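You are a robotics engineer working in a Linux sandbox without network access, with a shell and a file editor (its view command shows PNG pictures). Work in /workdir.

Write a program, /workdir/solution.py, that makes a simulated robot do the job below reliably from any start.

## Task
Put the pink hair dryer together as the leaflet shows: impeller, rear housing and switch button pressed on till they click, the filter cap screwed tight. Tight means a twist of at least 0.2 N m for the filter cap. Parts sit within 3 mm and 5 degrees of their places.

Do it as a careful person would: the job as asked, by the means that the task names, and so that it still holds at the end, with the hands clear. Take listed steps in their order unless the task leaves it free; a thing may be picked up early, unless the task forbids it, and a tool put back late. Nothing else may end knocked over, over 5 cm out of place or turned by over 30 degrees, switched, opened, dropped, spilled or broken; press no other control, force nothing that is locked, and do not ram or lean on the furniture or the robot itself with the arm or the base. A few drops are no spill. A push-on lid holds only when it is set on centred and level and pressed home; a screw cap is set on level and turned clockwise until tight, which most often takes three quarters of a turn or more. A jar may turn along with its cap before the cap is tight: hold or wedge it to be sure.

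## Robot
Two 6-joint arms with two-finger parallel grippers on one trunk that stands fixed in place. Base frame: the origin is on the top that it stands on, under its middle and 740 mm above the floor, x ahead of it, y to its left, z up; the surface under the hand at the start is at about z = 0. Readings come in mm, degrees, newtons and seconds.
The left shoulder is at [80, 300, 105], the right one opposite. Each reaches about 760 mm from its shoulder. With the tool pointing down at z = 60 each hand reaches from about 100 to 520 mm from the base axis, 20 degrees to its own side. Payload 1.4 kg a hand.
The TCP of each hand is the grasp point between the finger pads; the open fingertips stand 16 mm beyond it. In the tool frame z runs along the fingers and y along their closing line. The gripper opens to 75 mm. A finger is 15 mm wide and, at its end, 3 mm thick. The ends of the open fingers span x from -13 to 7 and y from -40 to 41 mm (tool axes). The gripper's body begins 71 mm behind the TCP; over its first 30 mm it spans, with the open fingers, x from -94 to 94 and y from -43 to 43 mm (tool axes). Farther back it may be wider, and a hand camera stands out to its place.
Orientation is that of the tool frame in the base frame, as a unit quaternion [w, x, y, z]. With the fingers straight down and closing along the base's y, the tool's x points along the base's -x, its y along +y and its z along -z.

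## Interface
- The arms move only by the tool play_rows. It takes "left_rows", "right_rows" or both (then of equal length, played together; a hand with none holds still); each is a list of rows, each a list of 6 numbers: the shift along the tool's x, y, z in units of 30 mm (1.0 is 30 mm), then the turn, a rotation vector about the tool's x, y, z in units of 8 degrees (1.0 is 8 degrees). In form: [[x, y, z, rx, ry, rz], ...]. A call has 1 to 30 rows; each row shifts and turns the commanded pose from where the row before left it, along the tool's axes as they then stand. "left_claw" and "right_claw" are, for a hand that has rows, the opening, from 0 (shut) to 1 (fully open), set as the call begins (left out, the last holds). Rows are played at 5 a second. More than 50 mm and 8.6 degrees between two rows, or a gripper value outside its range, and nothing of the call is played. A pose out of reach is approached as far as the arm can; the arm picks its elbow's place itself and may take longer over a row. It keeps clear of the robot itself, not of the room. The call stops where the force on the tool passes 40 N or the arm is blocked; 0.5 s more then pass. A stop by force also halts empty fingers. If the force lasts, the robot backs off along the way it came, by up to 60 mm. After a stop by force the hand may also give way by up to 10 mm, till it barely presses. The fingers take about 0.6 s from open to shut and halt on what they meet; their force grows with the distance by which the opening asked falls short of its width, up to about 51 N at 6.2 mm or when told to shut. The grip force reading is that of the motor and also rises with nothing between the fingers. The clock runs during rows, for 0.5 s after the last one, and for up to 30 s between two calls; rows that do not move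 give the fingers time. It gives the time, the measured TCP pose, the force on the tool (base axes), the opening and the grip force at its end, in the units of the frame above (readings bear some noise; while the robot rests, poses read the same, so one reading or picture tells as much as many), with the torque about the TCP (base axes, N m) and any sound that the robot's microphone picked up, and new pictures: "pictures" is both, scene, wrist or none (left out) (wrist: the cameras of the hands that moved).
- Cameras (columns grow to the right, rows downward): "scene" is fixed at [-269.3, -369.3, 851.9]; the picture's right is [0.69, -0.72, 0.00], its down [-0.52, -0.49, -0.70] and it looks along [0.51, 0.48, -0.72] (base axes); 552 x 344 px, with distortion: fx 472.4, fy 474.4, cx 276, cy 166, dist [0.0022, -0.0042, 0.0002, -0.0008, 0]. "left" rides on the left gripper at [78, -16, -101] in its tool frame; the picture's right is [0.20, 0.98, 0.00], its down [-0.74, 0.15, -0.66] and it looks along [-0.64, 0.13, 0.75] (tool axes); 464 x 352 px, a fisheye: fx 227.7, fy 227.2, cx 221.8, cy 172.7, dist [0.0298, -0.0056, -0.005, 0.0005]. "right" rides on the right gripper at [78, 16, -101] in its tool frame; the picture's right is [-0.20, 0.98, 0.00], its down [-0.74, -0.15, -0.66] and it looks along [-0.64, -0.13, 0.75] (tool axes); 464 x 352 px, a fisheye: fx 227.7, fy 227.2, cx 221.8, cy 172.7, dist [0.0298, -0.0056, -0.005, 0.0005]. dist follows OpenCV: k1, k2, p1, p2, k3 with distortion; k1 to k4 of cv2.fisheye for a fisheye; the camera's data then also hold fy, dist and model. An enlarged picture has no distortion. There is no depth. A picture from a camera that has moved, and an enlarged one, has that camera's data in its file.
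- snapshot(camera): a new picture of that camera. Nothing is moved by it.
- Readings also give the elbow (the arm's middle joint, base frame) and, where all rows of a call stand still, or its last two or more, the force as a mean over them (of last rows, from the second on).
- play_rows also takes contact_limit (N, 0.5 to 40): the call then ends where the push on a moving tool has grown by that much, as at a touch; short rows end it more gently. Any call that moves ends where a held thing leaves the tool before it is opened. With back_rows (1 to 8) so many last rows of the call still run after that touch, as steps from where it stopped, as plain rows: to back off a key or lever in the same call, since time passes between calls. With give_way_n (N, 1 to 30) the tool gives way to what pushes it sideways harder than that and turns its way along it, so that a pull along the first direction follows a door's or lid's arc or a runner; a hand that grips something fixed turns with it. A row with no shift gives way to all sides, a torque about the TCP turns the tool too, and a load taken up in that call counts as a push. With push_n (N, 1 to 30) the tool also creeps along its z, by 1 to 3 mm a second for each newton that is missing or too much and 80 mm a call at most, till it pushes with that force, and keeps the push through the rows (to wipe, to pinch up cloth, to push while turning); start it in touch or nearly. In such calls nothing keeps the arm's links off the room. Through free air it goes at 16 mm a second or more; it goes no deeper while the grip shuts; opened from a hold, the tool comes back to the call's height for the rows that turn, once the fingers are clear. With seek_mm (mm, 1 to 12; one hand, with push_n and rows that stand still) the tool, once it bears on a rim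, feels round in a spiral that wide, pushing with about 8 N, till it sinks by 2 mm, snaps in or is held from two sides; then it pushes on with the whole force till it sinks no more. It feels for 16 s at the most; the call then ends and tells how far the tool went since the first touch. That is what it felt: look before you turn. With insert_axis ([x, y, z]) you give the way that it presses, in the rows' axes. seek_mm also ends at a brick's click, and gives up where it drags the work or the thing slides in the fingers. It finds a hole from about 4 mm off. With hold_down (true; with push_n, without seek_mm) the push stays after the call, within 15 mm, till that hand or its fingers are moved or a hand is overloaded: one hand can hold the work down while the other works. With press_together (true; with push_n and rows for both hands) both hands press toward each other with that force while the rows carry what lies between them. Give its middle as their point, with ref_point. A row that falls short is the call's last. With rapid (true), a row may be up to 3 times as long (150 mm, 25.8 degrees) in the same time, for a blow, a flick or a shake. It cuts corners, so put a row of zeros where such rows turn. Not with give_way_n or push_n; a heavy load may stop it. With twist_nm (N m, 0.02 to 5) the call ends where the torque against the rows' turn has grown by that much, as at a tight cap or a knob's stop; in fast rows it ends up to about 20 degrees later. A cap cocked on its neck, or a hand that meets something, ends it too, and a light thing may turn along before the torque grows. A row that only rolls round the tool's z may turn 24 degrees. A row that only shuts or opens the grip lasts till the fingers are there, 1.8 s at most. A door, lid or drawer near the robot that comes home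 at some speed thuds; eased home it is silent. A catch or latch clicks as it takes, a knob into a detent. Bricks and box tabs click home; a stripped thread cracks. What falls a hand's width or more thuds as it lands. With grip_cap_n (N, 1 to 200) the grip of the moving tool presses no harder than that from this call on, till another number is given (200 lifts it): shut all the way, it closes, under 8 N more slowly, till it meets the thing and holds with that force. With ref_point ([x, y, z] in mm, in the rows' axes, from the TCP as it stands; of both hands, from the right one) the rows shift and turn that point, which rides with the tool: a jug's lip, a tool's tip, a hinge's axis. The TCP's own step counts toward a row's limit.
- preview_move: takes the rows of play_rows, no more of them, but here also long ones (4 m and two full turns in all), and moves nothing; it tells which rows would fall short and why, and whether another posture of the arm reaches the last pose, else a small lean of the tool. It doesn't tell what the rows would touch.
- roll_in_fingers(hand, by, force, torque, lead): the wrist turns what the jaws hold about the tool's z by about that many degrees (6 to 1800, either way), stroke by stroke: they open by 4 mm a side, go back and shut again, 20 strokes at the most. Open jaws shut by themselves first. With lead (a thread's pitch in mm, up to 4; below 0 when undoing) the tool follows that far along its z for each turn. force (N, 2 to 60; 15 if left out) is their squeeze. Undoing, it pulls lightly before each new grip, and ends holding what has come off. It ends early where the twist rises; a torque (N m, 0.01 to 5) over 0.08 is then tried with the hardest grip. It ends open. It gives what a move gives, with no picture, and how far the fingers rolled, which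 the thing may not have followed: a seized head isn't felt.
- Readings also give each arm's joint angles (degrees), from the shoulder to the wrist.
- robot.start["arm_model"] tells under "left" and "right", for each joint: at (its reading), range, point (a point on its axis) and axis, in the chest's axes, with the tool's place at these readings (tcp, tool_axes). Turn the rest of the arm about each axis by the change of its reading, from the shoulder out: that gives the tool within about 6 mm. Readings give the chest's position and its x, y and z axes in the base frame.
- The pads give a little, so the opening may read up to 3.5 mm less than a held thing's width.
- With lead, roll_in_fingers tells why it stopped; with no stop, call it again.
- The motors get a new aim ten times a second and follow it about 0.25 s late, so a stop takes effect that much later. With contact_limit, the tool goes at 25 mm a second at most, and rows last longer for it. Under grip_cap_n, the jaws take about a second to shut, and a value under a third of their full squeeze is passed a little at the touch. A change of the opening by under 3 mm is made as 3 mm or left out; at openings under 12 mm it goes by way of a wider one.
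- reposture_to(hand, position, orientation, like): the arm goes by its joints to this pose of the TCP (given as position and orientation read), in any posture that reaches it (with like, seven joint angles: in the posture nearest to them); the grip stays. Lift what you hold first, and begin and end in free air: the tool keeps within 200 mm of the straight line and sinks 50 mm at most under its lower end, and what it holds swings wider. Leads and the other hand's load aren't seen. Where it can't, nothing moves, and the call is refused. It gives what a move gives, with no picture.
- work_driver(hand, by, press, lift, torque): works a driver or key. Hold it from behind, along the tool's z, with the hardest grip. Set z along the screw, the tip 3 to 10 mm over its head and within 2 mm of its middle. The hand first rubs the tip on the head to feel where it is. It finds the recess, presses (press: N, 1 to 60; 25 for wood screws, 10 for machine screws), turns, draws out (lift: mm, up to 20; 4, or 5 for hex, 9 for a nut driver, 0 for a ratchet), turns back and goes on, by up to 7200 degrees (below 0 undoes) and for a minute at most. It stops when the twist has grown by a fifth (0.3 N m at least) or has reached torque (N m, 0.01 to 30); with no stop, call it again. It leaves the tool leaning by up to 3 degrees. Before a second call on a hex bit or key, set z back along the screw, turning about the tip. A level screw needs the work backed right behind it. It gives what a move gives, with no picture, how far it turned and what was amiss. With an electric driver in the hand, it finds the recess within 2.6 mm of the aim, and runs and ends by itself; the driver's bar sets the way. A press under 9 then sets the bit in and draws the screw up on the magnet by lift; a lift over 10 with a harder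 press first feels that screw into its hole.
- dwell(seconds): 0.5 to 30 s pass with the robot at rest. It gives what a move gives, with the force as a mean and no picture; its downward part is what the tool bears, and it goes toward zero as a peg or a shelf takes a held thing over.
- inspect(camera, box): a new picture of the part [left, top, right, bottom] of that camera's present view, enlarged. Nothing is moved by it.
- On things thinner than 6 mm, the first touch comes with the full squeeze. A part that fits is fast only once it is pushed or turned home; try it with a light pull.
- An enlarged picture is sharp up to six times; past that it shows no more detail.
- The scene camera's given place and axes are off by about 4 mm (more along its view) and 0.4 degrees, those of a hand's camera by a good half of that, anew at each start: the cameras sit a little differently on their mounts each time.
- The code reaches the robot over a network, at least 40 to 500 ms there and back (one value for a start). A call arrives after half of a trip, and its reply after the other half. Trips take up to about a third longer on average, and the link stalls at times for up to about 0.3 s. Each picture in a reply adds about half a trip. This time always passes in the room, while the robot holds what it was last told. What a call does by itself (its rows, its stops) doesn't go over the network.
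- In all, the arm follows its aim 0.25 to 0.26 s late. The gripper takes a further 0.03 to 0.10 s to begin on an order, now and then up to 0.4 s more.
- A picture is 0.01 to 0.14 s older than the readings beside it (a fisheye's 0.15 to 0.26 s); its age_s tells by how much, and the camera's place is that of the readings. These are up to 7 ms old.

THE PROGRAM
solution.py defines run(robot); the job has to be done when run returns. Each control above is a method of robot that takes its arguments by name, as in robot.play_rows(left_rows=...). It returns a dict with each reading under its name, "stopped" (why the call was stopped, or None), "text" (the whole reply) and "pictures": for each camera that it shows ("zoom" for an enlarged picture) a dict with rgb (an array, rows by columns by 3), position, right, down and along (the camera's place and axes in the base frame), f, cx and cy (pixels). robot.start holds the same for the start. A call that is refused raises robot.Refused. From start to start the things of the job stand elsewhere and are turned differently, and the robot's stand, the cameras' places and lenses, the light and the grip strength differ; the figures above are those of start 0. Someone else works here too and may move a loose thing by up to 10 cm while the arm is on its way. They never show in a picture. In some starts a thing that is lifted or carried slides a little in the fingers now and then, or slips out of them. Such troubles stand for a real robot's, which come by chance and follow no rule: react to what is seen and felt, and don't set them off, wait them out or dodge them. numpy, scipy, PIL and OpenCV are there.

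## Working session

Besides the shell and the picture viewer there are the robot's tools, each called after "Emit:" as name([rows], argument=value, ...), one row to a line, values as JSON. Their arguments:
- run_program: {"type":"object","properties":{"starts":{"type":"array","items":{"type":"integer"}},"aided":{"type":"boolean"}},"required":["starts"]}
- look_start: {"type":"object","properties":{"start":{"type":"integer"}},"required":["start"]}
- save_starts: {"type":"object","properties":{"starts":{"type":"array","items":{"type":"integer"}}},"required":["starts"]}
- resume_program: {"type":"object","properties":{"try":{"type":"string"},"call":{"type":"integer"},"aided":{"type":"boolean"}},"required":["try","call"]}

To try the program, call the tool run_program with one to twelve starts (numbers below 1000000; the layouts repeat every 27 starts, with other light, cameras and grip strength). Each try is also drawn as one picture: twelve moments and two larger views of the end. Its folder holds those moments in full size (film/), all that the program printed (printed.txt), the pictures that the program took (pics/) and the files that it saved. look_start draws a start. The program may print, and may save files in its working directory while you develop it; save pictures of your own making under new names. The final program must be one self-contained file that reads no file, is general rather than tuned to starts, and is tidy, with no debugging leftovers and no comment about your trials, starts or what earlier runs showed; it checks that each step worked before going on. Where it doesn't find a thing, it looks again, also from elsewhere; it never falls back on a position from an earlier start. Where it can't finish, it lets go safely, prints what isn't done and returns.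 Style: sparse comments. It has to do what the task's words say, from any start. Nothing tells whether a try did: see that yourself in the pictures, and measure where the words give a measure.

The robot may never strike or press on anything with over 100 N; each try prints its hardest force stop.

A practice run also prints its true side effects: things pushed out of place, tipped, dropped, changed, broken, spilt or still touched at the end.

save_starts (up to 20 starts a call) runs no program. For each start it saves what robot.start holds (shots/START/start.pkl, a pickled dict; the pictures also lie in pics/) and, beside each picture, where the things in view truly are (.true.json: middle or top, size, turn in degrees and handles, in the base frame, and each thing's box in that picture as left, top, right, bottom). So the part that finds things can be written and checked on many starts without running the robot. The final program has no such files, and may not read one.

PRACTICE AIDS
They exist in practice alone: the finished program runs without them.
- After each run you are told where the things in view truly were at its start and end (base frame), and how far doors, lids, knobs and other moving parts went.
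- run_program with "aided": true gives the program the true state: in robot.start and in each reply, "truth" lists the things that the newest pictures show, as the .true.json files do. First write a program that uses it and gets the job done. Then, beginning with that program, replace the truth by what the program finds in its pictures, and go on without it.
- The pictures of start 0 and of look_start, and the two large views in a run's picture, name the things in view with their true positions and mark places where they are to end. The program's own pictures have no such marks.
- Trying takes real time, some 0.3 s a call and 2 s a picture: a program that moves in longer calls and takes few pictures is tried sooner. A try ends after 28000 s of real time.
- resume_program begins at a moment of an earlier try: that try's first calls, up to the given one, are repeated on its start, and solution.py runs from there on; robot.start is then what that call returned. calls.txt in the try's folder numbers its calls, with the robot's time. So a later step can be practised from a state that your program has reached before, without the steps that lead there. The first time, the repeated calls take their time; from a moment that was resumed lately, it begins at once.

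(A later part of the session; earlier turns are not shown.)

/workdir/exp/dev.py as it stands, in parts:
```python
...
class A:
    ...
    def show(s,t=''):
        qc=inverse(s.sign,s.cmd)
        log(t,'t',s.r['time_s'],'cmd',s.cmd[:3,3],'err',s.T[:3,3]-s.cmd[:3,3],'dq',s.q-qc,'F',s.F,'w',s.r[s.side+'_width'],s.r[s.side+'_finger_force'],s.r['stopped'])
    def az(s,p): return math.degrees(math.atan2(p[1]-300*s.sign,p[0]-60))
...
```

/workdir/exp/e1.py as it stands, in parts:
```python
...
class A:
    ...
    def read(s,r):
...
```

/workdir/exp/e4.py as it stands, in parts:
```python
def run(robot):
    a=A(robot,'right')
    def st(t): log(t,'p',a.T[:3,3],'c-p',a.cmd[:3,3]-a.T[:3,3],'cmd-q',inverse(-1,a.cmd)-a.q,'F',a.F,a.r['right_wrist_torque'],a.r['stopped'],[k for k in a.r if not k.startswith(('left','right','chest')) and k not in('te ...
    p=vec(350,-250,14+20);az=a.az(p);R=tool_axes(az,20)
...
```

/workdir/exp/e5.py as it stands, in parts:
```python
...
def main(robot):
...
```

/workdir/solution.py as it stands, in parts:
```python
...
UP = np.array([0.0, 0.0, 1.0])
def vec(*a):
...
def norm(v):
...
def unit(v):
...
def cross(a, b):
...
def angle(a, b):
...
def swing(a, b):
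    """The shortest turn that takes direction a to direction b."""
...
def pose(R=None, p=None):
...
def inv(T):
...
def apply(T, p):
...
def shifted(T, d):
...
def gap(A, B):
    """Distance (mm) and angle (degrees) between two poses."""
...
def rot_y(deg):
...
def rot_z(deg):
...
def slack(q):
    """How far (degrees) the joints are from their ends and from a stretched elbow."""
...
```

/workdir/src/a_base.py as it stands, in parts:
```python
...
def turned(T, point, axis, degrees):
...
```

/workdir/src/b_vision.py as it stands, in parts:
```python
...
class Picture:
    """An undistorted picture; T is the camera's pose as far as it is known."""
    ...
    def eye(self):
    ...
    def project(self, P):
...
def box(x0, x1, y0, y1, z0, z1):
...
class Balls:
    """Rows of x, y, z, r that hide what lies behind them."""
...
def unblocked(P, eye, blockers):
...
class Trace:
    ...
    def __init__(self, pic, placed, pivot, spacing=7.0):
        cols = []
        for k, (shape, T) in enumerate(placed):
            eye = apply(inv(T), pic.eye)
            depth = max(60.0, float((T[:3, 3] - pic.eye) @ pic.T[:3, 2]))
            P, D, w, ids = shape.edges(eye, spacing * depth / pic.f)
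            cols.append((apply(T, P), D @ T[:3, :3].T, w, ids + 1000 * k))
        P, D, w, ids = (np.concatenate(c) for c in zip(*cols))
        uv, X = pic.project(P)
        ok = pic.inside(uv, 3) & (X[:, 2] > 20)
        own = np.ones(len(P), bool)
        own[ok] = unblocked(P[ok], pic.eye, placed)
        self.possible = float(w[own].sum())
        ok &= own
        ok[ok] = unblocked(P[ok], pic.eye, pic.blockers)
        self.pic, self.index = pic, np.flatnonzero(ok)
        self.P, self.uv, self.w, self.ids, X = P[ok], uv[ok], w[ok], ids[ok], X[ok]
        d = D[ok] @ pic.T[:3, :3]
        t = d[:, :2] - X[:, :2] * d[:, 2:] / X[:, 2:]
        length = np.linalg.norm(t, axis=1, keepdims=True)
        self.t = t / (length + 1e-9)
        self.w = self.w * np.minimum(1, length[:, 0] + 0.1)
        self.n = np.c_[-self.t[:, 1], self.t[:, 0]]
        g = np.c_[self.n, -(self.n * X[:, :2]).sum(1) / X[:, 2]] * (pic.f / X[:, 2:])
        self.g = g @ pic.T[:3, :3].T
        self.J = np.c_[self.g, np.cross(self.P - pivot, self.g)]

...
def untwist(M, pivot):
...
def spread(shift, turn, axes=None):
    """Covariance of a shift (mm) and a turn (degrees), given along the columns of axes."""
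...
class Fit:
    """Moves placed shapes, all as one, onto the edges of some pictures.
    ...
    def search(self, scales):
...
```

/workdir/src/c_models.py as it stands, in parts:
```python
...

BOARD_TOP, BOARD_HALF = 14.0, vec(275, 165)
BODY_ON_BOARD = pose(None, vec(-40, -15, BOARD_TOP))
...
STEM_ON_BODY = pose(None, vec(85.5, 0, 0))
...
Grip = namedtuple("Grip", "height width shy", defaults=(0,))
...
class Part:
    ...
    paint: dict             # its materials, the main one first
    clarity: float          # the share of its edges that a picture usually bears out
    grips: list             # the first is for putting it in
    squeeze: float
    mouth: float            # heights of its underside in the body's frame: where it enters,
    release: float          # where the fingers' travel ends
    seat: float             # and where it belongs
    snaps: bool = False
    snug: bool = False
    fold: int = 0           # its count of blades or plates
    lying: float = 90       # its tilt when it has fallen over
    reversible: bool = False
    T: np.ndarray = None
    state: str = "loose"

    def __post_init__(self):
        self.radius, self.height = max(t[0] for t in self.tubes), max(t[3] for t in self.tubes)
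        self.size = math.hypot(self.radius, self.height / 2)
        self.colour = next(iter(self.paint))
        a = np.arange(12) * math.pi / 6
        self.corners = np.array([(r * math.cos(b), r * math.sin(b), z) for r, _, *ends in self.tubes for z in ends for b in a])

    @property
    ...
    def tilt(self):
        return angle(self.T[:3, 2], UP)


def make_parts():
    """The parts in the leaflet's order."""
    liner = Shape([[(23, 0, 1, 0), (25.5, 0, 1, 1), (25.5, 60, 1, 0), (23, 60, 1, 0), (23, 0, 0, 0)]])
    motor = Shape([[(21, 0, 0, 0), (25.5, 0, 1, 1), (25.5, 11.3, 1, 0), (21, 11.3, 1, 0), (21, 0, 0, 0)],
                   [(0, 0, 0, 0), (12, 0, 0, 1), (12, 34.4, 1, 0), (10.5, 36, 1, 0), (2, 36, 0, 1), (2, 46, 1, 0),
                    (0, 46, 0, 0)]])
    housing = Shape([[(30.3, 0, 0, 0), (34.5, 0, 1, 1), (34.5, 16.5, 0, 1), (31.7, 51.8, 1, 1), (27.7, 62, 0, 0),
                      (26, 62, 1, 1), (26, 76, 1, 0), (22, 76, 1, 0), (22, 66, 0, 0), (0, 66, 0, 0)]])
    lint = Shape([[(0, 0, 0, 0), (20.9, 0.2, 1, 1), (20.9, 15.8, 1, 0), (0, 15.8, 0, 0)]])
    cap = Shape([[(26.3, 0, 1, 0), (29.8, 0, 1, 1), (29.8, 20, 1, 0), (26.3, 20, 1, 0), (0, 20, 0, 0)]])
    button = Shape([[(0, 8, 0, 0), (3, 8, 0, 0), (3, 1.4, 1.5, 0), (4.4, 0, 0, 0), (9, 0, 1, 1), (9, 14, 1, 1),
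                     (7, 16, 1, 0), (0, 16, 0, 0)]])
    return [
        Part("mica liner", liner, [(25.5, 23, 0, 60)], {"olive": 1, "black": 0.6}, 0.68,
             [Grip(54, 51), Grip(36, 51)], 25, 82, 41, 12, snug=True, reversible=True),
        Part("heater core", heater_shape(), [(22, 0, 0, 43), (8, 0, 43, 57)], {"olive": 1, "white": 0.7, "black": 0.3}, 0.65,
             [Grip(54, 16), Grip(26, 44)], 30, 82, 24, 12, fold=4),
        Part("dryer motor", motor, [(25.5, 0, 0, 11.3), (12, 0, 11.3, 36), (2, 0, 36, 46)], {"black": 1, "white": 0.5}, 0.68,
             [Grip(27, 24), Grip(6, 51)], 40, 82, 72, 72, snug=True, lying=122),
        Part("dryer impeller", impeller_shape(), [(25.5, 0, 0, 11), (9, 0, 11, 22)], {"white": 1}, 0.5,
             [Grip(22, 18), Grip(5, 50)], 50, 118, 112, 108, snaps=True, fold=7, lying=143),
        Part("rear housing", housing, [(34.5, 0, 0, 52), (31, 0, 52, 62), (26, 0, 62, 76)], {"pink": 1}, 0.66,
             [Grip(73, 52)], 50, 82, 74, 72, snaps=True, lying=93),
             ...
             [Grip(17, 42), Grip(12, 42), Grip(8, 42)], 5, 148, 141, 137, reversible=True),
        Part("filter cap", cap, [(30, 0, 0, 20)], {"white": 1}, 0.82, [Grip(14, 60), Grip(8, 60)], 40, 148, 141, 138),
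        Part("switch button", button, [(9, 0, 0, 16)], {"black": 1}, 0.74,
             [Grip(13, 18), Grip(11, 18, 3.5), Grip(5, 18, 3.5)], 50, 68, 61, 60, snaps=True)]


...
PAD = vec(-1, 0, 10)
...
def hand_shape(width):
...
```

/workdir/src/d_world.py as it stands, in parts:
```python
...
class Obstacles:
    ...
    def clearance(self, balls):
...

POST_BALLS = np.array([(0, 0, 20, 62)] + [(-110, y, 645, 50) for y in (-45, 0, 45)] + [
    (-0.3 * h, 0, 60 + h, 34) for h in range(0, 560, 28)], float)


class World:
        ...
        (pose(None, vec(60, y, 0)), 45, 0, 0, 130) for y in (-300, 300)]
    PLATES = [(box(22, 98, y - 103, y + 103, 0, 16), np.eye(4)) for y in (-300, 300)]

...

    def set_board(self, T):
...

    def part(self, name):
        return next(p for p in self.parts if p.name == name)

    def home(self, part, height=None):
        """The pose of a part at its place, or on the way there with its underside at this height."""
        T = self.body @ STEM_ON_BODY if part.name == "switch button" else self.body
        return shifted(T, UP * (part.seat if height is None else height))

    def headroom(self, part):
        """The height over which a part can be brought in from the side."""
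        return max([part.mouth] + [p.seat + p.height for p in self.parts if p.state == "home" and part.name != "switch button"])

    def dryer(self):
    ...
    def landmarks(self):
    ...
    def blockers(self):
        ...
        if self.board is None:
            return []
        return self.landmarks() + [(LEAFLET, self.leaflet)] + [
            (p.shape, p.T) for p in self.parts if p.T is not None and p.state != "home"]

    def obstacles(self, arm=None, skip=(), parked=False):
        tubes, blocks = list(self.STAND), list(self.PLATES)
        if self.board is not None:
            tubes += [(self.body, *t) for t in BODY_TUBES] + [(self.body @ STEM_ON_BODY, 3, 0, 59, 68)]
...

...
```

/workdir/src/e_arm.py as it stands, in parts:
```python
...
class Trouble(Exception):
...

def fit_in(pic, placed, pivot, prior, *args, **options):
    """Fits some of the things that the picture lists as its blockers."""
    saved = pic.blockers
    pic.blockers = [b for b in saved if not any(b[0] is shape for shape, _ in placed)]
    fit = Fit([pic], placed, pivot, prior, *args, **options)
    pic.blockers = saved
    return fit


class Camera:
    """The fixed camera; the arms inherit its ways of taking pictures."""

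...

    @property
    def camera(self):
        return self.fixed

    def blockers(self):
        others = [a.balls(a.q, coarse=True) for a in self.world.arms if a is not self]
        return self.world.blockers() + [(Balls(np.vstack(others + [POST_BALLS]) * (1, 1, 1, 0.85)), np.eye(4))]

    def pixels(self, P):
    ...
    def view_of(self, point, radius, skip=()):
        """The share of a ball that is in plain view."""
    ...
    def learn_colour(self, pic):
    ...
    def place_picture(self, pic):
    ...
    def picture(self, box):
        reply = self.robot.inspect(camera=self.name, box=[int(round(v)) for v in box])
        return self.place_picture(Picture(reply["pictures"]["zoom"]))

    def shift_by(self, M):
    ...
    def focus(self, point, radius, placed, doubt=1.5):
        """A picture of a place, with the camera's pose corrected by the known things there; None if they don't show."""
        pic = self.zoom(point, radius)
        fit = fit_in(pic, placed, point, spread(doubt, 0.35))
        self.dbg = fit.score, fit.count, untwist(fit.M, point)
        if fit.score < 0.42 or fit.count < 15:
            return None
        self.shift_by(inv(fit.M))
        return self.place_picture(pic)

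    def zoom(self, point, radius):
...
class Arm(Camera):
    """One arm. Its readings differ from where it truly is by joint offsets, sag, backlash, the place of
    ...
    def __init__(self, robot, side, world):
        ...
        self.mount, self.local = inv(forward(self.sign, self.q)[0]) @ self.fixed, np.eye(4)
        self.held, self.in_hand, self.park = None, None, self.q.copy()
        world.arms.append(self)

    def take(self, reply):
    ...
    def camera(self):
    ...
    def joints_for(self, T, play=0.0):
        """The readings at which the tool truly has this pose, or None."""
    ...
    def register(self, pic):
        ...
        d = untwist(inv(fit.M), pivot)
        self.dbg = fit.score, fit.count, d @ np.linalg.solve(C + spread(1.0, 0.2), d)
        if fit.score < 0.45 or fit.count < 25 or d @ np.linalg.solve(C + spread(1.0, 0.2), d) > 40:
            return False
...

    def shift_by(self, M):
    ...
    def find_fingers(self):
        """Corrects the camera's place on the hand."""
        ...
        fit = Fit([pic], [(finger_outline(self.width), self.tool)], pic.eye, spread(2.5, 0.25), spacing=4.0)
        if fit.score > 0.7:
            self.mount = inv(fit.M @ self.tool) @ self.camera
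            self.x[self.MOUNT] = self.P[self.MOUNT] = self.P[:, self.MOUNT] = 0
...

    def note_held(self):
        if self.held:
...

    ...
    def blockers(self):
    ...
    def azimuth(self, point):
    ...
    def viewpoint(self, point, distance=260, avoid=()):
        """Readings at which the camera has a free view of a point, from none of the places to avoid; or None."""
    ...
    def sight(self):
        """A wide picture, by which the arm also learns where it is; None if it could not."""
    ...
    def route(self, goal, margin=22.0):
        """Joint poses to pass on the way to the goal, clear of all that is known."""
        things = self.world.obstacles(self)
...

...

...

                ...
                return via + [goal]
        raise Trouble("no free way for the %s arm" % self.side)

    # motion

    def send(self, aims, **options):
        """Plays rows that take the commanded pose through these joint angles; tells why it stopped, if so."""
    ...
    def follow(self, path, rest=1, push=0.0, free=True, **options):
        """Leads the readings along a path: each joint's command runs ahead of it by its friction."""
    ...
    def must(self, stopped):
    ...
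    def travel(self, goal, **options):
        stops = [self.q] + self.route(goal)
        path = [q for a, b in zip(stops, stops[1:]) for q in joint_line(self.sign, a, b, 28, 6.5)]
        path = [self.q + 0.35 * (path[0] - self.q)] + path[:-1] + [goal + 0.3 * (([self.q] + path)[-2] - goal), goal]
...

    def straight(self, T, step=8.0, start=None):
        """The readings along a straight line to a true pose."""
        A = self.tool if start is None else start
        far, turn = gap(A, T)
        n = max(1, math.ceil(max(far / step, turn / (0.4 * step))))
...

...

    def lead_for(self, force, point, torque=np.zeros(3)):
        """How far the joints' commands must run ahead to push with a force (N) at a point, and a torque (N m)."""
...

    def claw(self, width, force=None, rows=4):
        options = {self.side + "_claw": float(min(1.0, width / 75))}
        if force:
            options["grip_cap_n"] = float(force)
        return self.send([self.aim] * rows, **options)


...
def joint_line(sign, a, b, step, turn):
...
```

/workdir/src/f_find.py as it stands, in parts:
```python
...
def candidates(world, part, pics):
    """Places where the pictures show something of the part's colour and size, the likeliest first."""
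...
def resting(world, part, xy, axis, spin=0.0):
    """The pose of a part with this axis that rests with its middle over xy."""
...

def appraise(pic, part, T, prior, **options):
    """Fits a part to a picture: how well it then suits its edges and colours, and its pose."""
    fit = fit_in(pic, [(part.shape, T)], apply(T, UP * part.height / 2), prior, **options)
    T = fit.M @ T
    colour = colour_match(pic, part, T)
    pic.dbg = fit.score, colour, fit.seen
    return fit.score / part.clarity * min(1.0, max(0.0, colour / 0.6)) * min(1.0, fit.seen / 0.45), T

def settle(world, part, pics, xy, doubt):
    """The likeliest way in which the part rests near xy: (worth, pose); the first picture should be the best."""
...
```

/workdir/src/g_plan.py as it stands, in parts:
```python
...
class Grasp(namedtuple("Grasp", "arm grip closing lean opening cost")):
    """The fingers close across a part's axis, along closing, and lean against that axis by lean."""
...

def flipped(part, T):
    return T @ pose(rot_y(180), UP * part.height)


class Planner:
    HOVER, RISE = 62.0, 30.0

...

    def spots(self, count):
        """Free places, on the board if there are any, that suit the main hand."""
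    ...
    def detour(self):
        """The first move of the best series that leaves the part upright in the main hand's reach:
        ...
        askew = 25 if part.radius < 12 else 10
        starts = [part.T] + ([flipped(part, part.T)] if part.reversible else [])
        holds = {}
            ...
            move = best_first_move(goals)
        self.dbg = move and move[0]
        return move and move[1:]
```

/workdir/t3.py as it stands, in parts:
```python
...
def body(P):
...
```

```bash
cd /workdir; python - <<'E'
def sub(f,old,new,n=1):
    s=open(f).read(); assert s.count(old)>=1,(f,old); open(f,'w').write(s.replace(old,new) if n==0 else s.replace(old,new,n))
f='src/e_arm.py'
sub(f,'''def fit_in(pic, placed, pivot, prior, *args, **options):
    """Fits some of the things that the picture lists as its blockers."""
    saved = pic.blockers
    pic.blockers = [b for b in saved if not any(b[0] is shape for shape, _ in placed)]
    fit = Fit([pic], placed, pivot, prior, *args, **options)
    pic.blockers = saved
    return fit


''','')
sub(f,'fit_in(pic, ','Fit([pic], ',0)
sub('src/f_find.py','fit_in(pic, ','Fit([pic], ',0)
sub('src/b_vision.py','''        ok[ok] = unblocked(P[ok], pic.eye, pic.blockers)
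''','''        ok[ok] = unblocked(P[ok], pic.eye, [b for b in pic.blockers if all(b[0] is not s for s, _ in placed)])
''')
sub(f,'''        others = [a.balls(a.q, coarse=True) for a in self.world.arms if a is not self]
        return self.world.blockers() + [(Balls(np.vstack(others + [POST_BALLS]) * (1, 1, 1, 0.85)), np.eye(4))]
''','''        arms = self.world.arms
        balls = np.vstack([a.balls(a.q) for a in arms if a is not self] + [STAND_BALLS])
        return self.world.blockers() + [(hand_shape(round(a.width)), a.tool) for a in arms] + [
            (Balls(balls[balls[:, 3] > 17] * (1, 1, 1, 0.85)), np.eye(4))]
''')
sub(f,'''    def blockers(self):
        return super().blockers() + [(hand_shape(round(self.width)), self.tool)]

''','')
sub(f,'''        self.dbg = fit.score, fit.count, untwist(fit.M, point)
''','''        note("   focus", self.name, fit.score, fit.count, untwist(fit.M, point) * DEG)  #dbg
''')
sub(f,'''        self.dbg = fit.score, fit.count, d @ np.linalg.solve(C + spread(1.0, 0.2), d)
''','''        note("   sight", self.name, fit.score, fit.count, d @ np.linalg.solve(C + spread(1.0, 0.2), d), d * DEG)  #dbg
''')
sub(f,'''        return self.place_picture(Picture(reply["pictures"]["zoom"]))
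''','''        return keep(self.place_picture(Picture(reply["pictures"]["zoom"])))  #dbg
        return self.place_picture(Picture(reply["pictures"]["zoom"]))
''')
sub(f,'''        if fit.score > 0.7:
            self.mount''','''        note("   fingers", self.name, fit.score, untwist(inv(self.tool) @ fit.M @ self.tool, np.zeros(3)) * DEG)  #dbg
        if fit.score > 0.7:
            self.mount''')
sub('src/f_find.py','''    pic.dbg = fit.score, colour, fit.seen
''','''    pic.dbg = fit.score, colour, fit.seen  #dbg
''')
sub('src/g_plan.py','''        self.dbg = move and move[0]
''','''        self.dbg = move and move[0]  #dbg
''')
f='src/d_world.py'
sub(f,'''POST_BALLS = np.array([(0, 0, 20, 62)] + [(-110, y, 645, 50) for y in (-45, 0, 45)] + [
    (-0.3 * h, 0, 60 + h, 34) for h in range(0, 560, 28)], float)
''','''STAND_BALLS = np.array([(0, 0, 20, 62)] + [(-110, y, 645, 50) for y in (-45, 0, 45)] + [
    (-0.3 * h, 0, 60 + h, 34) for h in range(0, 560, 28)] + [(60, y, z, 55) for y in (-300, 300) for z in (40, 110, 170)], float)
''')
sub(f,'''        tubes, blocks = list(self.STAND), list(self.PLATES)
''','''        stand = self.stand
        tubes, blocks = [(stand @ T, *sizes) for T, *sizes in self.STAND], [(plate, stand) for plate in self.PLATES]
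''')
sub(f,'''    PLATES = [(box(22, 98, y - 103, y + 103, 0, 16), np.eye(4)) for y in (-300, 300)]''','''    PLATES = [box(22, 98, y - 103, y + 103, 0, 16) for y in (-300, 300)]''')
sub(f,'''    def part(self, name):''','''    @property
    def stand(self):
        """All places are reckoned from the board as first seen; this is where the arms then find their stand."""
        left, right = (arm.x[arm.BASE] for arm in self.arms)
        return twist(np.r_[(left + right)[:2] / 2, 0, 0, 0, (right[0] - left[0]) / 600], vec(60, 0, 0))

    def part(self, name):''')
sub(f,'''        T = self.body @ STEM_ON_BODY if part.name == "switch button" else self.body
''','''        T = self.body @ STEM_ON_BODY if part.on_stem else self.body
''')
sub(f,'''        return max([part.mouth] + [p.seat + p.height for p in self.parts if p.state == "home" and part.name != "switch button"])
''','''        return part.mouth if part.on_stem else max([BARREL_TOP] + [p.seat + p.height for p in self.parts if p.state == "home"])
''')
f='src/c_models.py'
sub(f,'BOARD_TOP, BOARD_HALF = 14.0, vec(275, 165)','BOARD_TOP, BOARD_HALF, BARREL_TOP = 14.0, vec(275, 165), 82.0')
sub(f,'''    snug: bool = False
''','''    screws: bool = False
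    snug: bool = False
    on_stem: bool = False
''')
sub(f,'''    state: str = "loose"
''','''    state: str = "lost"     # or loose, held, set (on the dryer, but not yet fast), home
    last_seen: np.ndarray = None
''')
sub(f,'30, 82, 24, 12, fold=4','30, 72, 24, 12, fold=4')
sub(f,'''[Grip(14, 60), Grip(8, 60)], 40, 148, 141, 138),''','''
             [Grip(14, 60), Grip(8, 60)], 40, 148, 141, 138, screws=True),''')
sub(f,'''0.82, 
''','''0.82,
''')
sub(f,'50, 68, 61, 60, snaps=True)','50, 68, 61, 60, snaps=True, on_stem=True)')
E
cat > src/h_search.py <<'E'


# ---------------------------------------------------------------- looking round

class Search:
    LOOKOUT = vec(-20, 85, 84, 90, 0)

    def __init__(self, robot, world):
        self.world, self.scene = world, Camera(robot, "scene", world)
        self.cameras = world.arms + [self.scene]

    def survey(self):
        world = self.world
        self.find_board()
        pics = self.overview()
        for arm in world.arms:
            arm.find_fingers()
            sights = []
            for turn in (0, 25, 50):
                arm.travel(np.r_[turn, self.LOOKOUT])
                sights.append(arm.sight())
            if not any(sights):
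                raise Trouble("the %s hand's camera does not make out the board" % arm.side)
            pics += filter(None, sights)
            arm.choose_park()
            arm.rest()
        by_clarity = sorted(world.parts, key=lambda p: -p.clarity * p.size)
        for part in by_clarity:
            self.examine(part, pics, move=False)
        for part in by_clarity:
            if part.state == "lost" and not self.examine(part, pics, move=True):
                self.comb(part, pics)

    def find_board(self):
        world, scene = self.world, self.scene
        whole = scene.picture([0, 0, *scene.size])
        board, doubt = find_board([whole], 6), 7
        for turn in (0, 25, 50):
            if turn == 0 or board is None:
                for arm in world.arms:
                    arm.must(arm.follow(joint_line(arm.sign, arm.q, np.r_[turn, self.LOOKOUT], 28, 6.5)))
            if board is None:
                board, doubt = find_board([arm.picture(arm.WIDE) for arm in world.arms], 25), 25
        if board is None:
            raise Trouble("the board with the dryer body is not to be seen")
        world.set_board(board)
        for arm in world.arms:
            arm.P[arm.BASE, arm.BASE] = spread([doubt, doubt, 1.5], [0.2, 0.2, doubt / 9])
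        fit = Fit([whole], world.landmarks(), board[:3, 3], spread([doubt, doubt, 7], [0.5, 0.5, doubt / 9]))
        scene.shift_by(inv(fit.M))
        scene.learn_colour(scene.place_picture(whole))

    def overview(self):
        return [self.scene.zoom(apply(self.world.board, vec(x, -20, 20)), 250) for x in (-170, 170)]

    def find(self, part):
        for arm in self.world.arms:
            arm.rest()
        pics = self.overview() + list(filter(None, (arm.sight() for arm in self.world.arms)))
        if not (self.examine(part, pics, move=False) or self.examine(part, pics, move=True) or self.comb(part, pics)):
            raise Trouble("the %s is not to be found" % part.name)

    def comb(self, part, pics):
        """Looks at one region after another from near by, those least seen so far first."""
        world = self.world
        regions = apply(world.board, np.array([(x, y, 15.0) for x in (-270, -90, 90, 270) for y in (-230, -60, 120)]))
        around = np.mgrid[-80:81:20, -80:81:20, 10:11].reshape(3, -1).T

        def known(point):
            P = point + around
            seen = np.mean([pic.inside(pic.project(P)[0]) & unblocked(P, pic.eye, pic.blockers + world.blockers()) for pic in pics])
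            return seen + (0 if part.last_seen is None else norm(point - part.last_seen) / 200)

        for point in sorted(regions, key=known):
            arm = self.go_see(point, 300)
            if arm:
                view = [arm.sight() or arm.picture(arm.WIDE)]
                if self.examine(part, view, move=False) or self.examine(part, view, move=True):
                    return True
        return False

    def go_see(self, point, distance, avoid=()):
        """Brings a hand's camera to where it sees a point; tells which arm's, if any."""
        for arm in sorted(self.world.arms, key=lambda a: abs(norm(a.root - point) - 400)):
            arm.other.rest()
            q = arm.viewpoint(point, distance, avoid)
            if q is not None and arm.route(q):
                arm.travel(q)
                return arm
        return None

    def close_ups(self, part, point):
        def merit(camera):
            view = camera.view_of(point, part.size)
            return (view > 0.5) * view ** 2 * camera.lens["f"] / norm(camera.camera[:3, 3] - point)

        return [c.zoom(point, part.size + 22) for c in sorted(filter(merit, self.cameras), key=merit, reverse=True)[:2]]

    def examine(self, part, pics, move):
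        """Takes close-ups of what may be the part in some wide pictures; tells whether it was among them."""
        world, best = self.world, (0.0, None, None, None)
        rivals = [p for p in world.parts if p is not part and p.state == "lost" and p.colour == part.colour]
        for point, hint in candidates(world, part, pics)[:2 if move else 4]:
            if move:
                arm = hint > 0.15 and self.go_see(point, 240)
                if not arm:
                    continue
                arm.sight()
            views = self.close_ups(part, point)
            if views:
                best = max(best, (*settle(world, part, views, point, 8), views, point), key=lambda b: b[0])
            note("  examine", part.name, move, point, hint, [v.source.name for v in views], best[0])  #dbg
            if best[0] > 0.85:
                break
        worth, T, views, point = best
        if worth < 0.68 or worth < 0.85 and any(settle(world, p, views, point, 8)[0] > worth for p in rivals):
            return False
        part.rest_at(T)
        note(" found", part.name, worth, versus(part))  #dbg
        return True
E
cat > src/i_work.py <<'E'


# ---------------------------------------------------------------- handling the parts

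class Hands:
    """Taking parts up, setting them down and bringing them to the dryer."""

    def __init__(self, world, search):
        self.world, self.search = world, search
        self.main, self.helper = sorted(world.arms, key=lambda a: norm(a.root - world.body[:3, 3]))

    def fetch(self, part):
        """Takes the part up for putting it in, or else moves it one step nearer to a pose that allows that."""
        planner = Planner(self.world, part, self.main)
        direct = part.tilt < 4 and planner.direct(part.T)
        move = (not direct or direct[0] > 7) and planner.detour()
        note("FETCH", part.name, direct and (direct[0], show(direct[1], part.T)), move and (planner.dbg, show(move[1], move[0]), move[2][:3, 3], move[2][:3, 2], show(move[3], move[2])))  #dbg
        if move:
            part.T, take, goal, leave = move
            if self.take(part, take):
                self.set_down(part, goal, leave)
        elif direct:
            self.take(part, direct[1])
        else:
            part.lose()
            raise Trouble("no hand can take the %s where it lies" % part.name)

    def look_at(self, arm, part, doubt):
        """Corrects the pose of a loose part from the hand's own camera."""
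        upright = part.tilt < 4
        turns = [0.7, 0.7, 6] if upright else [doubt, doubt, 6]
        prior = spread([doubt, doubt, min(doubt, 1.8)], 1)
        prior[3:, 3:] = spread(1, turns, part.T[:3, :3])[3:, 3:]
        pic = arm.zoom(part.middle, part.size + 8 + 2 * doubt)
        worth, T = appraise(pic, part, part.T, prior)
        note("   look", worth, pic.dbg, untwist(T @ inv(part.T), part.middle) * DEG, versus(part))  #dbg
        if worth < 0.55:
            part.lose()
            raise Trouble("the %s is no longer where it was" % part.name)
        part.T = upended(part, T) if upright else T

    def take(self, part, grasp):
        """Tells whether it took the part; if not, the part lies otherwise than was planned for."""
        arm, planned = grasp.arm, grasp.tool(part.T)
        arm.other.rest()
        arm.travel(arm.joints_for(grasp.tool(part.T, Planner.HOVER)), **arm.jaws(grasp.opening))
        arm.sight()
        self.look_at(arm, part, 5)
        far, turn = gap(planned, grasp.tool(part.T))
        if far > 7 or turn > 8:
            return False
        arm.retreat = [arm.tool]
        arm.move(grasp.tool(part.T, 25))
        self.look_at(arm, part, 2)
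        arm.move(grasp.tool(part.T, 5), step=5)
        self.look_at(arm, part, 1)
        arm.arrive(grasp.tool(part.T), 0.9)
        arm.claw(0, part.squeeze, rows=9)
        note("  closed", arm.width, arm.reply[arm.side + "_finger_force"], arm.force, apply(inv(grasp.tool(part.T)), arm.tool[:3, 3]), versus(part))  #dbg
        if abs(arm.width + 1 - grasp.grip.width) > 4:
            raise Trouble("the fingers missed the %s" % part.name)
        arm.hold(part, between_fingers(part, arm.tool, grasp.grip))
        arm.retreat = []
        arm.move(shifted(arm.tool, UP * Planner.RISE), step=6, free=False)
        self.look_in_hand(arm, 1.5, 3)
        return True

    def look_in_hand(self, arm, shift, turn):
        part = arm.held
        pic = arm.zoom(part.middle, part.size + 12)
        for scale in (1, 3):
            worth, T = appraise(pic, part, part.T, spread(shift * scale, turn * scale), pivot=apply(arm.tool, PAD))
            note("   held", worth, pic.dbg, untwist(T @ inv(part.T), apply(arm.tool, PAD)) * DEG, versus(part))  #dbg
            if worth > 0.7:
                break
        if worth > 0.45:
            arm.hold(part, T)

    def set_down(self, part, goal, leave):
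        arm = leave.arm

        def place(height):
            tool = leave.tool(goal)
            T = tool @ inv(arm.tool) @ part.T
            if angle(T[:3, 2], goal[:3, 2]) < 4.5:
                T = pose(swing(T[:3, 2], goal[:3, 2]) @ T[:3, :3])
            shift = apply(goal, UP * part.height / 2) - apply(T, UP * part.height / 2)
            shift[2] = apply(goal, part.corners)[:, 2].min() + height - apply(T, part.corners)[:, 2].min()
            return shifted(T, shift) @ inv(part.T) @ arm.tool

        arm.travel(arm.joints_for(place(Planner.RISE)))
        arm.sight()
        self.look_in_hand(arm, 1, 2)
        arm.move(place(4), step=5)
        arm.follow(arm.straight(place(-1), step=2), free=False, rest=2)
        note("  down", arm.force, versus(part))  #dbg
        arm.retreat = [shifted(arm.tool, -Planner.HOVER * arm.tool[:3, 2])]
        arm.let_go(leave.opening)
        part.rest_at(resting(self.world, part, part.middle, goal[:3, 2]))
        arm.back_off()
        worth, T = settle(self.world, part, [arm.zoom(part.middle, part.size + 22)], part.middle, 4)
        part.rest_at(T)
        note("  set down", worth, versus(part))  #dbg
        if worth < 0.68:
            part.lose()

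    # at the dryer

    def witness(self, part, point):
        """The camera that best sees a point from the side, as against the main hand's."""
        ray = unit(point - self.main.camera[:3, 3])
        skip = [shape for shape, _ in self.world.dryer()] + [part.shape]
        return max((self.helper, self.search.scene), key=lambda c: c.view_of(point, part.radius, skip) ** 2 * norm(
            cross(ray, unit(point - c.camera[:3, 3]))))

    def views(self, part):
        """Two pictures of a part at the dryer, each placed by the dryer itself."""
        mouth = self.world.home(part, part.mouth)[:3, 3]
        point = (mouth + part.middle) / 2 - UP * 4
        radius = max(part.radius + 22, norm(mouth - part.middle) / 2 + part.height / 2 + 14)
        marks = self.world.dryer()
        marks = marks[1:2] if part.on_stem else marks
        return [c.focus(point, radius, marks) for c in (self.main, self.witness(part, mouth))]

    def gauge(self, part, shift=0.8, turn=1.2):
        """Corrects the pose of the held part against the dryer."""
        arm, pics = self.main, self.views(part)
        for scale in (1, 4):
            fit = Fit(pics, [(part.shape, part.T)], apply(arm.tool, PAD), spread(shift * scale, turn * scale))
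            if fit.score > 0.75 * part.clarity:
                break
        if fit.score > 0.5 * part.clarity:
            arm.hold(part, fit.M @ part.T)
        note("  gauge", fit.score, fit.count, untwist(fit.M, apply(arm.tool, PAD)) * DEG, arm.force, at_home(part))  #dbg

    def astray(self, part):
        """Where the part's underside is, from the foot of its axis in the dryer."""
        return part.T[:3, 3] - self.world.home(part, 0)[:3, 3]

    def over(self, part, closing, height):
        """The tool pose that holds the part upright on its axis in the dryer."""
        tool = self.main.tool
        R = swing(part.T[:3, 2], UP)
        R = swing(unit(R @ tool[:3, 1] * (1, 1, 0)), closing) @ R
        return pose(R @ part.T[:3, :3], self.world.home(part, height)[:3, 3]) @ inv(part.T) @ tool

    def put_in(self, part):
        arm, world = self.main, self.world
        axis = arm.tool[:3, :3].T @ part.T[:3, 2]
        entry = Planner(world, part, arm).entry(round(math.degrees(math.atan2(-axis[0], -axis[2]))))
        if not entry:
            raise Trouble("the %s is held at a slant" % part.name)
        note("PUT IN", part.name, show(entry, world.home(part)))  #dbg

        def over(height):
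            return self.over(part, entry.closing, height)

        top, inside = world.headroom(part), max(part.release, part.mouth - 8)
        self.helper.rest()
        arm.travel(arm.joints_for(over(top + 20)))
        arm.sight()
        self.gauge(part, 1.5, 2)
        arm.retreat = [over(top + 20)]
        if top > part.mouth + 5:
            arm.move(over(top + 4), step=5)
            self.gauge(part)
        for _ in range(10):
            arm.move(over(part.mouth + 3), step=4, free=False)
            self.gauge(part)
            for _ in range(3):
                arm.arrive(over(part.mouth + 2.5), 0.35 if part.snug else 0.5, part.T[:3, 3])
                self.gauge(part)
                if norm(self.astray(part)[:2]) < (0.45 if part.snug else 0.7) and part.tilt < 1.2:
                    break
            arm.follow(arm.straight(over(inside), step=2), free=False, rest=2)
            note("  peck", arm.force, at_home(part))  #dbg
            self.gauge(part, 1, 2)
            if self.astray(part)[2] < part.mouth - 3:
                break
        else:
            raise Trouble("the %s does not go in" % part.name)
        if part.release < inside:
            arm.follow(arm.straight(over(part.release), step=3), free=False, rest=2)
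            note("  deep", arm.force, at_home(part))  #dbg
        if part.snaps:
            self.press(part)
        if part.screws:
            Wrench(self, part).turn(30, lean_on=3)
        arm.let_go(entry.opening)
        part.state = "set"
        arm.back_off()

    def press(self, part):
        arm = self.main
        aim, lead = arm.aim.copy(), arm.lead_for(-UP, part.T[:3, 3])
        force, stopped = 0, None
        while force < 33 and "snap" not in arm.heard and not stopped:
            stopped = arm.send([aim + lead * (force + more) for more in (1, 2, 3, 3, 3)])
            force += 3
            note("  press", force, arm.force, arm.heard, stopped)  #dbg
        if not stopped:
            arm.send([aim + lead * force * share for share in (0.8, 0.6, 0.4, 0.2, 0, 0)])
        if "snap" not in arm.heard:
            raise Trouble("the %s did not click" % part.name)

    def check(self, part):
        """Sees whether a part that was let go on the dryer sits in its place."""
        world = self.world
        R = swing(part.T[:3, 2], UP) @ part.T[:3, :3]
        part.T = pose(R, world.home(part)[:3, 3])
        pics = self.views(part)
        fits = []
        for height in np.arange(part.seat, part.release + 8, 6):
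            T = pose(R, world.home(part, height)[:3, 3])
            fit = Fit(pics, [(part.shape, T)], apply(T, UP * part.height), spread([0.8, 0.8, 2.5], [1.5, 1.5, 8]))
            fits.append((fit.score, fit.M @ T))
            note("   check", height, fit.score, fit.count, untwist(fit.M, T[:3, 3]) * DEG)  #dbg
        note("  checked", at_home(part))  #dbg
        part.state = "home"


def upended(part, T):
    """The same place, but exactly upright."""
    return pose(swing(T[:3, 2], UP) @ T[:3, :3], apply(T, UP * part.height / 2) - UP * part.height / 2)


def between_fingers(part, tool, grip):
    """The part's pose once the fingers have centred it."""
    y, z, point = tool[:3, 1], part.T[:3, 2], apply(part.T, UP * grip.height)
    R = swing(z, z - (z @ y) * y)
    return pose(R, point - ((point - tool[:3, 3]) @ y) * y - R @ point) @ part.T


class Wrench:
    """One hand holds the housing while the other turns the cap, stroke by stroke."""
    STROKE, PITCH, TIGHT = 30, 4.0, 0.42

    def __init__(self, hands, cap):
        self.hands, self.cap, self.world = hands, cap, hands.world
        self.arm, self.holder = hands.main, hands.helper
        self.axis, self.twists, self.turned = self.world.body[:3, 3], [], 0

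    def twist(self):
        arm = self.arm
        force = np.array(arm.reply[arm.side + "_force"])
        return arm.reply[arm.side + "_wrist_torque"][2] + cross(arm.tool[:3, 3] - self.axis, force)[2] / 1000

    def turn(self, stroke, lean_on=0):
        """Turns the gripped cap clockwise; tells whether it came tight."""
        arm, start, done, rise = self.arm, self.arm.tool, 0, 0
        while done < stroke and rise < self.TIGHT:
            angles = done + (3 if rise > 0.2 else 6) * vec(1, 2, 3) / 3
            path = [arm.joints_for(shifted(turned(start, self.axis, UP, -a), -UP * self.PITCH * a / 360), arm.way) for a in angles]
            arm.must(arm.follow(path, rest=2, push=arm.lead_for(-lean_on * UP, self.axis), free=False))
            self.turned += angles[-1] - done
            done = angles[-1]
            self.twists.append(self.twist())
            rise = self.twists[-1] - min(0.25, np.median(self.twists[:15]))
        note("  turned", self.turned, np.array(self.twists[-7:]), arm.force, arm.width, arm.heard, arm.reply[self.holder.side + "_wrist_torque"])  #dbg
        arm.send([arm.aim + (arm.q - arm.aim) * share for share in (1 / 3, 2 / 3, 1)])
        return rise >= self.TIGHT

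    def tighten(self):
        world, arm, holder, cap = self.world, self.arm, self.holder, self.cap
        hold, grasp = Planner(world, cap, arm).two_handed(self.STROKE)
        note("TIGHTEN", show(hold, world.body), show(grasp, cap.T))  #dbg
        cap.T = world.home(cap, cap.release + 0.5)
        arm.travel(arm.joints_for(shifted(grasp.tool(cap.T), UP * 45)), **arm.jaws(75))
        arm.sight()
        holder.travel(holder.joints_for(hold.tool(world.body, Planner.HOLD_BACK)), **holder.jaws(75))
        holder.sight()
        holder.retreat = [holder.tool]
        for back in (42, 0):
            holder.focus(self.axis + UP * hold.grip.height, 70, world.dryer())
            holder.move(hold.tool(world.body, back), step=6)
        holder.focus(self.axis + UP * hold.grip.height, 70, world.dryer())
        holder.arrive(hold.tool(world.body), 0.8)
        holder.claw(0, 40, rows=9)
        note("  holding", holder.width, holder.force, at_home(cap))  #dbg
        if abs(holder.width + 1 - hold.grip.width) > 4:
            raise Trouble("the fingers missed the housing")
        holder.send([holder.q + holder.lead_for(0 * UP, self.axis, 0.2 * UP)] * 2)
        tight = False
        while not tight and self.turned < 900:
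            cap.T = world.home(cap, max(cap.seat, cap.release + 0.5 - self.PITCH * self.turned / 360))
            arm.focus(self.axis + UP * 130, 55, world.dryer() + [(cap.shape, cap.T)])
            arm.retreat = [shifted(grasp.tool(cap.T), UP * 45)]
            arm.move(grasp.tool(cap.T), step=6)
            arm.arrive(grasp.tool(cap.T), 0.8)
            arm.claw(0, cap.squeeze, rows=8)
            note("  grip", arm.width, arm.force, at_home(cap), cap_turn())  #dbg
            if abs(arm.width + 1 - grasp.grip.width) > 4:
                raise Trouble("the fingers missed the cap")
            before = self.turned
            tight = self.turn(self.STROKE)
            arm.claw(75, rows=4)
            start = arm.tool
            arm.must(arm.follow([arm.joints_for(turned(start, self.axis, UP, (self.turned - before) * s)) for s in np.linspace(0, 1, 7)[1:]]))
        arm.back_off()
        holder.send([holder.q] * 2)
        holder.claw(75, rows=5)
        holder.back_off()
        holder.rest()
        if not tight:
            raise Trouble("the cap does not come tight")
E
cat > src/z_job.py <<'E'


# ---------------------------------------------------------------- the job

class Job:
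    def __init__(self, robot):
        self.robot, self.world = robot, World()
        for side in ("left", "right"):
            Arm(robot, side, self.world)
        self.search, self.hands = Search(robot, self.world), None

    def work(self):
        self.search.survey()
        self.hands = Hands(self.world, self.search)
        self.assemble()

    def assemble(self):
        for part in self.world.parts:
            for _ in range(16):
                if part.state == "home":
                    break
                checkpoint(self)  #dbg
                try:
                    self.advance(part)
                except Trouble as trouble:
                    note("TROUBLE", trouble)  #dbg
                    self.recover()
            else:
                raise Trouble("the %s could not be put in" % part.name)

    def advance(self, part):
        hands = self.hands
        if part.state == "lost":
            self.search.find(part)
        elif part.state == "loose":
            hands.fetch(part)
        elif part.state == "held":
            hands.main.heard = ""
            hands.put_in(part)
        else:
            if part.screws:
                Wrench(hands, part).tighten()
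            hands.check(part)

    def recover(self):
        for arm in (self.hands.main, self.hands.helper):
            if arm.held and arm.width < 5:
                arm.held.lose()
                arm.held = None
            if not arm.held:
                arm.claw(75)
            arm.back_off()

    def finish(self):
        for arm in self.world.arms:
            arm.rest()


def run(robot):
    job = Job(robot)
    try:
        job.work()
    except Trouble as trouble:
        print("Stopped: %s." % trouble)
    job.finish()
    left = [p.name for p in job.world.parts if p.state != "home"]
    print("Not done: %s." % ", ".join(left) if left else "The hair dryer is put together.")
E
python - <<'E'
def sub(f,old,new,n=1):
    s=open(f).read(); assert s.count(old)>=1,(f,old); open(f,'w').write(s.replace(old,new) if n==0 else s.replace(old,new,n))
f='/workdir/src/c_models.py'
sub(f,'''        return angle(self.T[:3, 2], UP)
''','''        return angle(self.T[:3, 2], UP)

    def flipped(self, T):
        return T @ pose(rot_y(180), UP * self.height)

    def rest_at(self, T):
        self.T, self.state = self.flipped(T) if self.reversible and T[2, 2] < 0 else T, "loose"

    def lose(self):
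        self.last_seen, self.T, self.state = self.middle, None, "lost"
''')
f='/workdir/src/g_plan.py'
sub(f,'''def flipped(part, T):
    return T @ pose(rot_y(180), UP * part.height)


''','')
sub(f,'flipped(part, part.T)','part.flipped(part.T)')
sub(f,'HOVER, RISE = 62.0, 30.0','HOVER, RISE, HOLD_BACK = 62.0, 30.0, 75.0')
sub(f,'''    def spots(self, count):''','''    def two_handed(self, stroke):
        """How the helper is to hold the housing, and how the main hand takes the cap at the start of each stroke."""
        world, arm, holder = self.world, self.main, self.main.other
        cap, axis, things = world.home(self.part), world.body[:3, 3], world.obstacles()
        turns, holds = [], []
        for lean, turn in itertools.product((35, 30, 25), range(-60, 91, 10)):
            g = Grasp(arm, self.part.grips[0], rot_z(arm.azimuth(axis) + turn)[:, 1], lean, 75, 0)
            qs = [arm.joints_for(G) for G in (g.tool(cap), turned(g.tool(cap), axis, UP, -stroke), shifted(g.tool(cap), UP * 49))]
            if min(map(slack, qs)) > 3:
                balls = np.vstack([arm.balls(q, 75) for q in qs])
                if things.clearance(balls[balls[:, 3] > 10]) > 10:
                    turns.append((g._replace(cost=max(map(strain, qs))), balls))
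        for lean, height, turn in itertools.product((70, 80), (100, 108), range(-90, 91, 10)):
            g = Grasp(holder, Grip(height, 67), rot_z(holder.azimuth(axis) + turn)[:, 1], lean, 75, 0)
            qs = [holder.joints_for(g.tool(world.body, back)) for back in np.linspace(0, self.HOLD_BACK, 4)]
            if min(map(slack, qs)) > 3:
                balls = [holder.balls(q, 75) for q in qs]
                room = min(things.clearance(b[b[:, 3] > 10]) for b in balls)
                if room > 3:
                    holds.append((g._replace(cost=max(map(strain, qs)) + max(0.0, 12 - room) / 3), balls[0]))
        pairs = []
        for (grasp, A), (hold, B) in itertools.product(turns, holds):
            room = (cdist(A[:, :3], B[:, :3]) - A[:, 3:] - B[:, 3]).min()
            if room > 2:
                pairs.append((grasp.cost + 0.5 * hold.cost + max(0.0, 14 - room) / 2, hold, grasp))
        if not pairs:
            raise Trouble("there is no room to hold the housing")
        return min(pairs, key=lambda p: p[0])[1:]

    def spots(self, count):''')
f='/workdir/src/f_find.py'
sub(f,'''def appraise(pic, part, T, prior, **options):''','''def appraise(pic, part, T, prior, pivot=None, **options):''')
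sub(f,'''[(part.shape, T)], apply(T, UP * part.height / 2), prior, **options)''','''[(part.shape, T)], apply(T, UP * part.height / 2) if pivot is None else pivot, prior, **options)''')
f='/workdir/src/e_arm.py'
sub(f,'''        """A picture of a place, with the camera's pose corrected by the known things there; None if they don't show."""''','''        """A picture of a place, with the camera's pose corrected by the known things there if they show."""''')
sub(f,'''        if fit.score < 0.42 or fit.count < 15:
            return None
        self.shift_by(inv(fit.M))
''','''        if fit.score > 0.42 and fit.count > 15:
            self.shift_by(inv(fit.M))
''')
sub(f,'''        self.held, self.in_hand, self.park = None, None, self.q.copy()
        world.arms.append(self)
''','''        self.held, self.in_hand, self.park, self.retreat = None, None, self.q.copy(), []
        world.arms.append(self)

    @property
    def other(self):
        return next(a for a in self.world.arms if a is not self)
''')
sub(f,'''    def note_held(self):''','''    def hold(self, part, T):
        self.held, self.in_hand = part, inv(self.camera) @ T
        part.T, part.state = T, "held"

    def note_held(self):''')
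sub(f,'''        """Joint poses to pass on the way to the goal, clear of all that is known."""''','''        """Joint poses to pass on the way to the goal, clear of all that is known; none if there is no way."""''')
sub(f,'''        raise Trouble("no free way for the %s arm" % self.side)

''','''        return []

''')
sub(f,'''        stops = [self.q] + self.route(goal)
''','''        stops = [self.q] + (self.route(goal) if slack(goal) > 0 else [])
        if len(stops) < 2:
            raise Trouble("no free way for the %s arm" % self.side)
''')
sub(f,'''    def straight(self, T, step=8.0, start=None):
        """The readings along a straight line to a true pose."""
        A = self.tool if start is None else start
''','''    def choose_park(self):
        """A drawn-in posture that faces the dryer."""
        things, facing = self.world.obstacles(), -self.sign * self.azimuth(self.world.body[:3, 3])
        postures = [vec(facing + turn, back, 88, 84, 90, 0) for back in (-40, -30, -20) for turn in (0, -15, 15, -30)]
        self.park = max(postures, key=lambda q: min(35.0, things.clearance(self.balls(q))))

    def rest(self):
        if np.abs(self.q - self.park).max() > 3:
            self.travel(self.park)
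            self.sight()

    def straight(self, T, step=8.0):
        """The readings along a straight line to a true pose."""
        A = self.tool
''')
sub(f,'''    def lead_for(self, force''','''    def arrive(self, T, tolerance, point=None):
        """Nudges the tool till it, or a point that rides with it, is within a tolerance of where it should be."""
        ride = PAD if point is None else apply(inv(self.tool), point)
        for _ in range(6):
            if norm((apply(self.tool, ride) - apply(T, ride)) * (1, 1, 0.4)) < tolerance and gap(self.tool, T)[1] < 0.9:
                break
            self.move(T)
        note("   arrive", _, apply(self.tool, ride) - apply(T, ride), gap(self.tool, T)[1])  #dbg

    def back_off(self):
        while self.retreat:
            self.move(self.retreat.pop(), step=6, free=False)

    def lead_for(self, force''')
sub(f,'''    def claw(self, width, force=None, rows=4):
        options = {self.side + "_claw": float(min(1.0, width / 75))}
        if force:
            options["grip_cap_n"] = float(force)
        return self.send([self.aim] * rows, **options)
''','''    def jaws(self, width):
        return {self.side + "_claw": float(min(1.0, width / 75))}

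    def claw(self, width, force=None, rows=4):
        self.send([self.aim] * rows, **self.jaws(width), **({"grip_cap_n": float(force)} if force else {}))

    def let_go(self, opening):
        self.held = None
        self.claw(opening, rows=6)
''')
E
cat > exp/dev3.py <<'E'


# ---- development harness
import pickle,time,traceback
np.set_printoptions(precision=2,suppress=True,linewidth=220)
DEG=np.array([1,1,1,57.3,57.3,57.3])
DEV=dict(calls=0,truth={},t=0.0,world=None,log=None,shots=[],points=[],cpu=time.process_time(),real=time.time())
def fmt(v):
    if isinstance(v,(float,np.floating)): return '%.2f'%v
    if isinstance(v,np.ndarray): return '['+' '.join('%.2f'%x if abs(x)<10 else '%.1f'%x for x in v.ravel())+']'
    if isinstance(v,(tuple,list)): return '('+' '.join(map(fmt,v))+')'
    return str(v)
def note(*a):
    if DEV['log']: print('c%d p%d'%(DEV['calls'],len(DEV['shots'])-1),*map(fmt,a),file=DEV['log'],flush=True)
def keep(pic):
    w=DEV['world']
    if w is not None:
        if DEV['shots']: DEV['shots'][-1]['T']=DEV['last'].T.copy()
        DEV['last']=pic
        DEV['shots'].append(dict(jpg=cv2.imencode('.jpg',pic.rgb[...,::-1],[cv2.IMWRITE_JPEG_QUALITY,96,cv2.IMWRITE_JPEG_SAMPLING_FACTOR,cv2.IMWRITE_JPEG_SAMPLING_FACTOR_444])[1].tobytes(),f=pic.f,c=pic.c,T=pic.T.copy(),T0=pic.T.copy(),
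            cam=pic.source.name,call=DEV['calls'],tag=' '.join(f.name for f in traceback.extract_stack()[-6:-2] if f.name[0]!='<'),state=snapshot_state(),truth=dict(DEV['truth'])))
    return pic
ARM_KEYS='x play way P band q aim doubt mount local in_hand park retreat width tan tan_count heard fixed'.split()
def snapshot_state(full=False):
    import copy
    w=DEV['world']; sc=DEV['scene']
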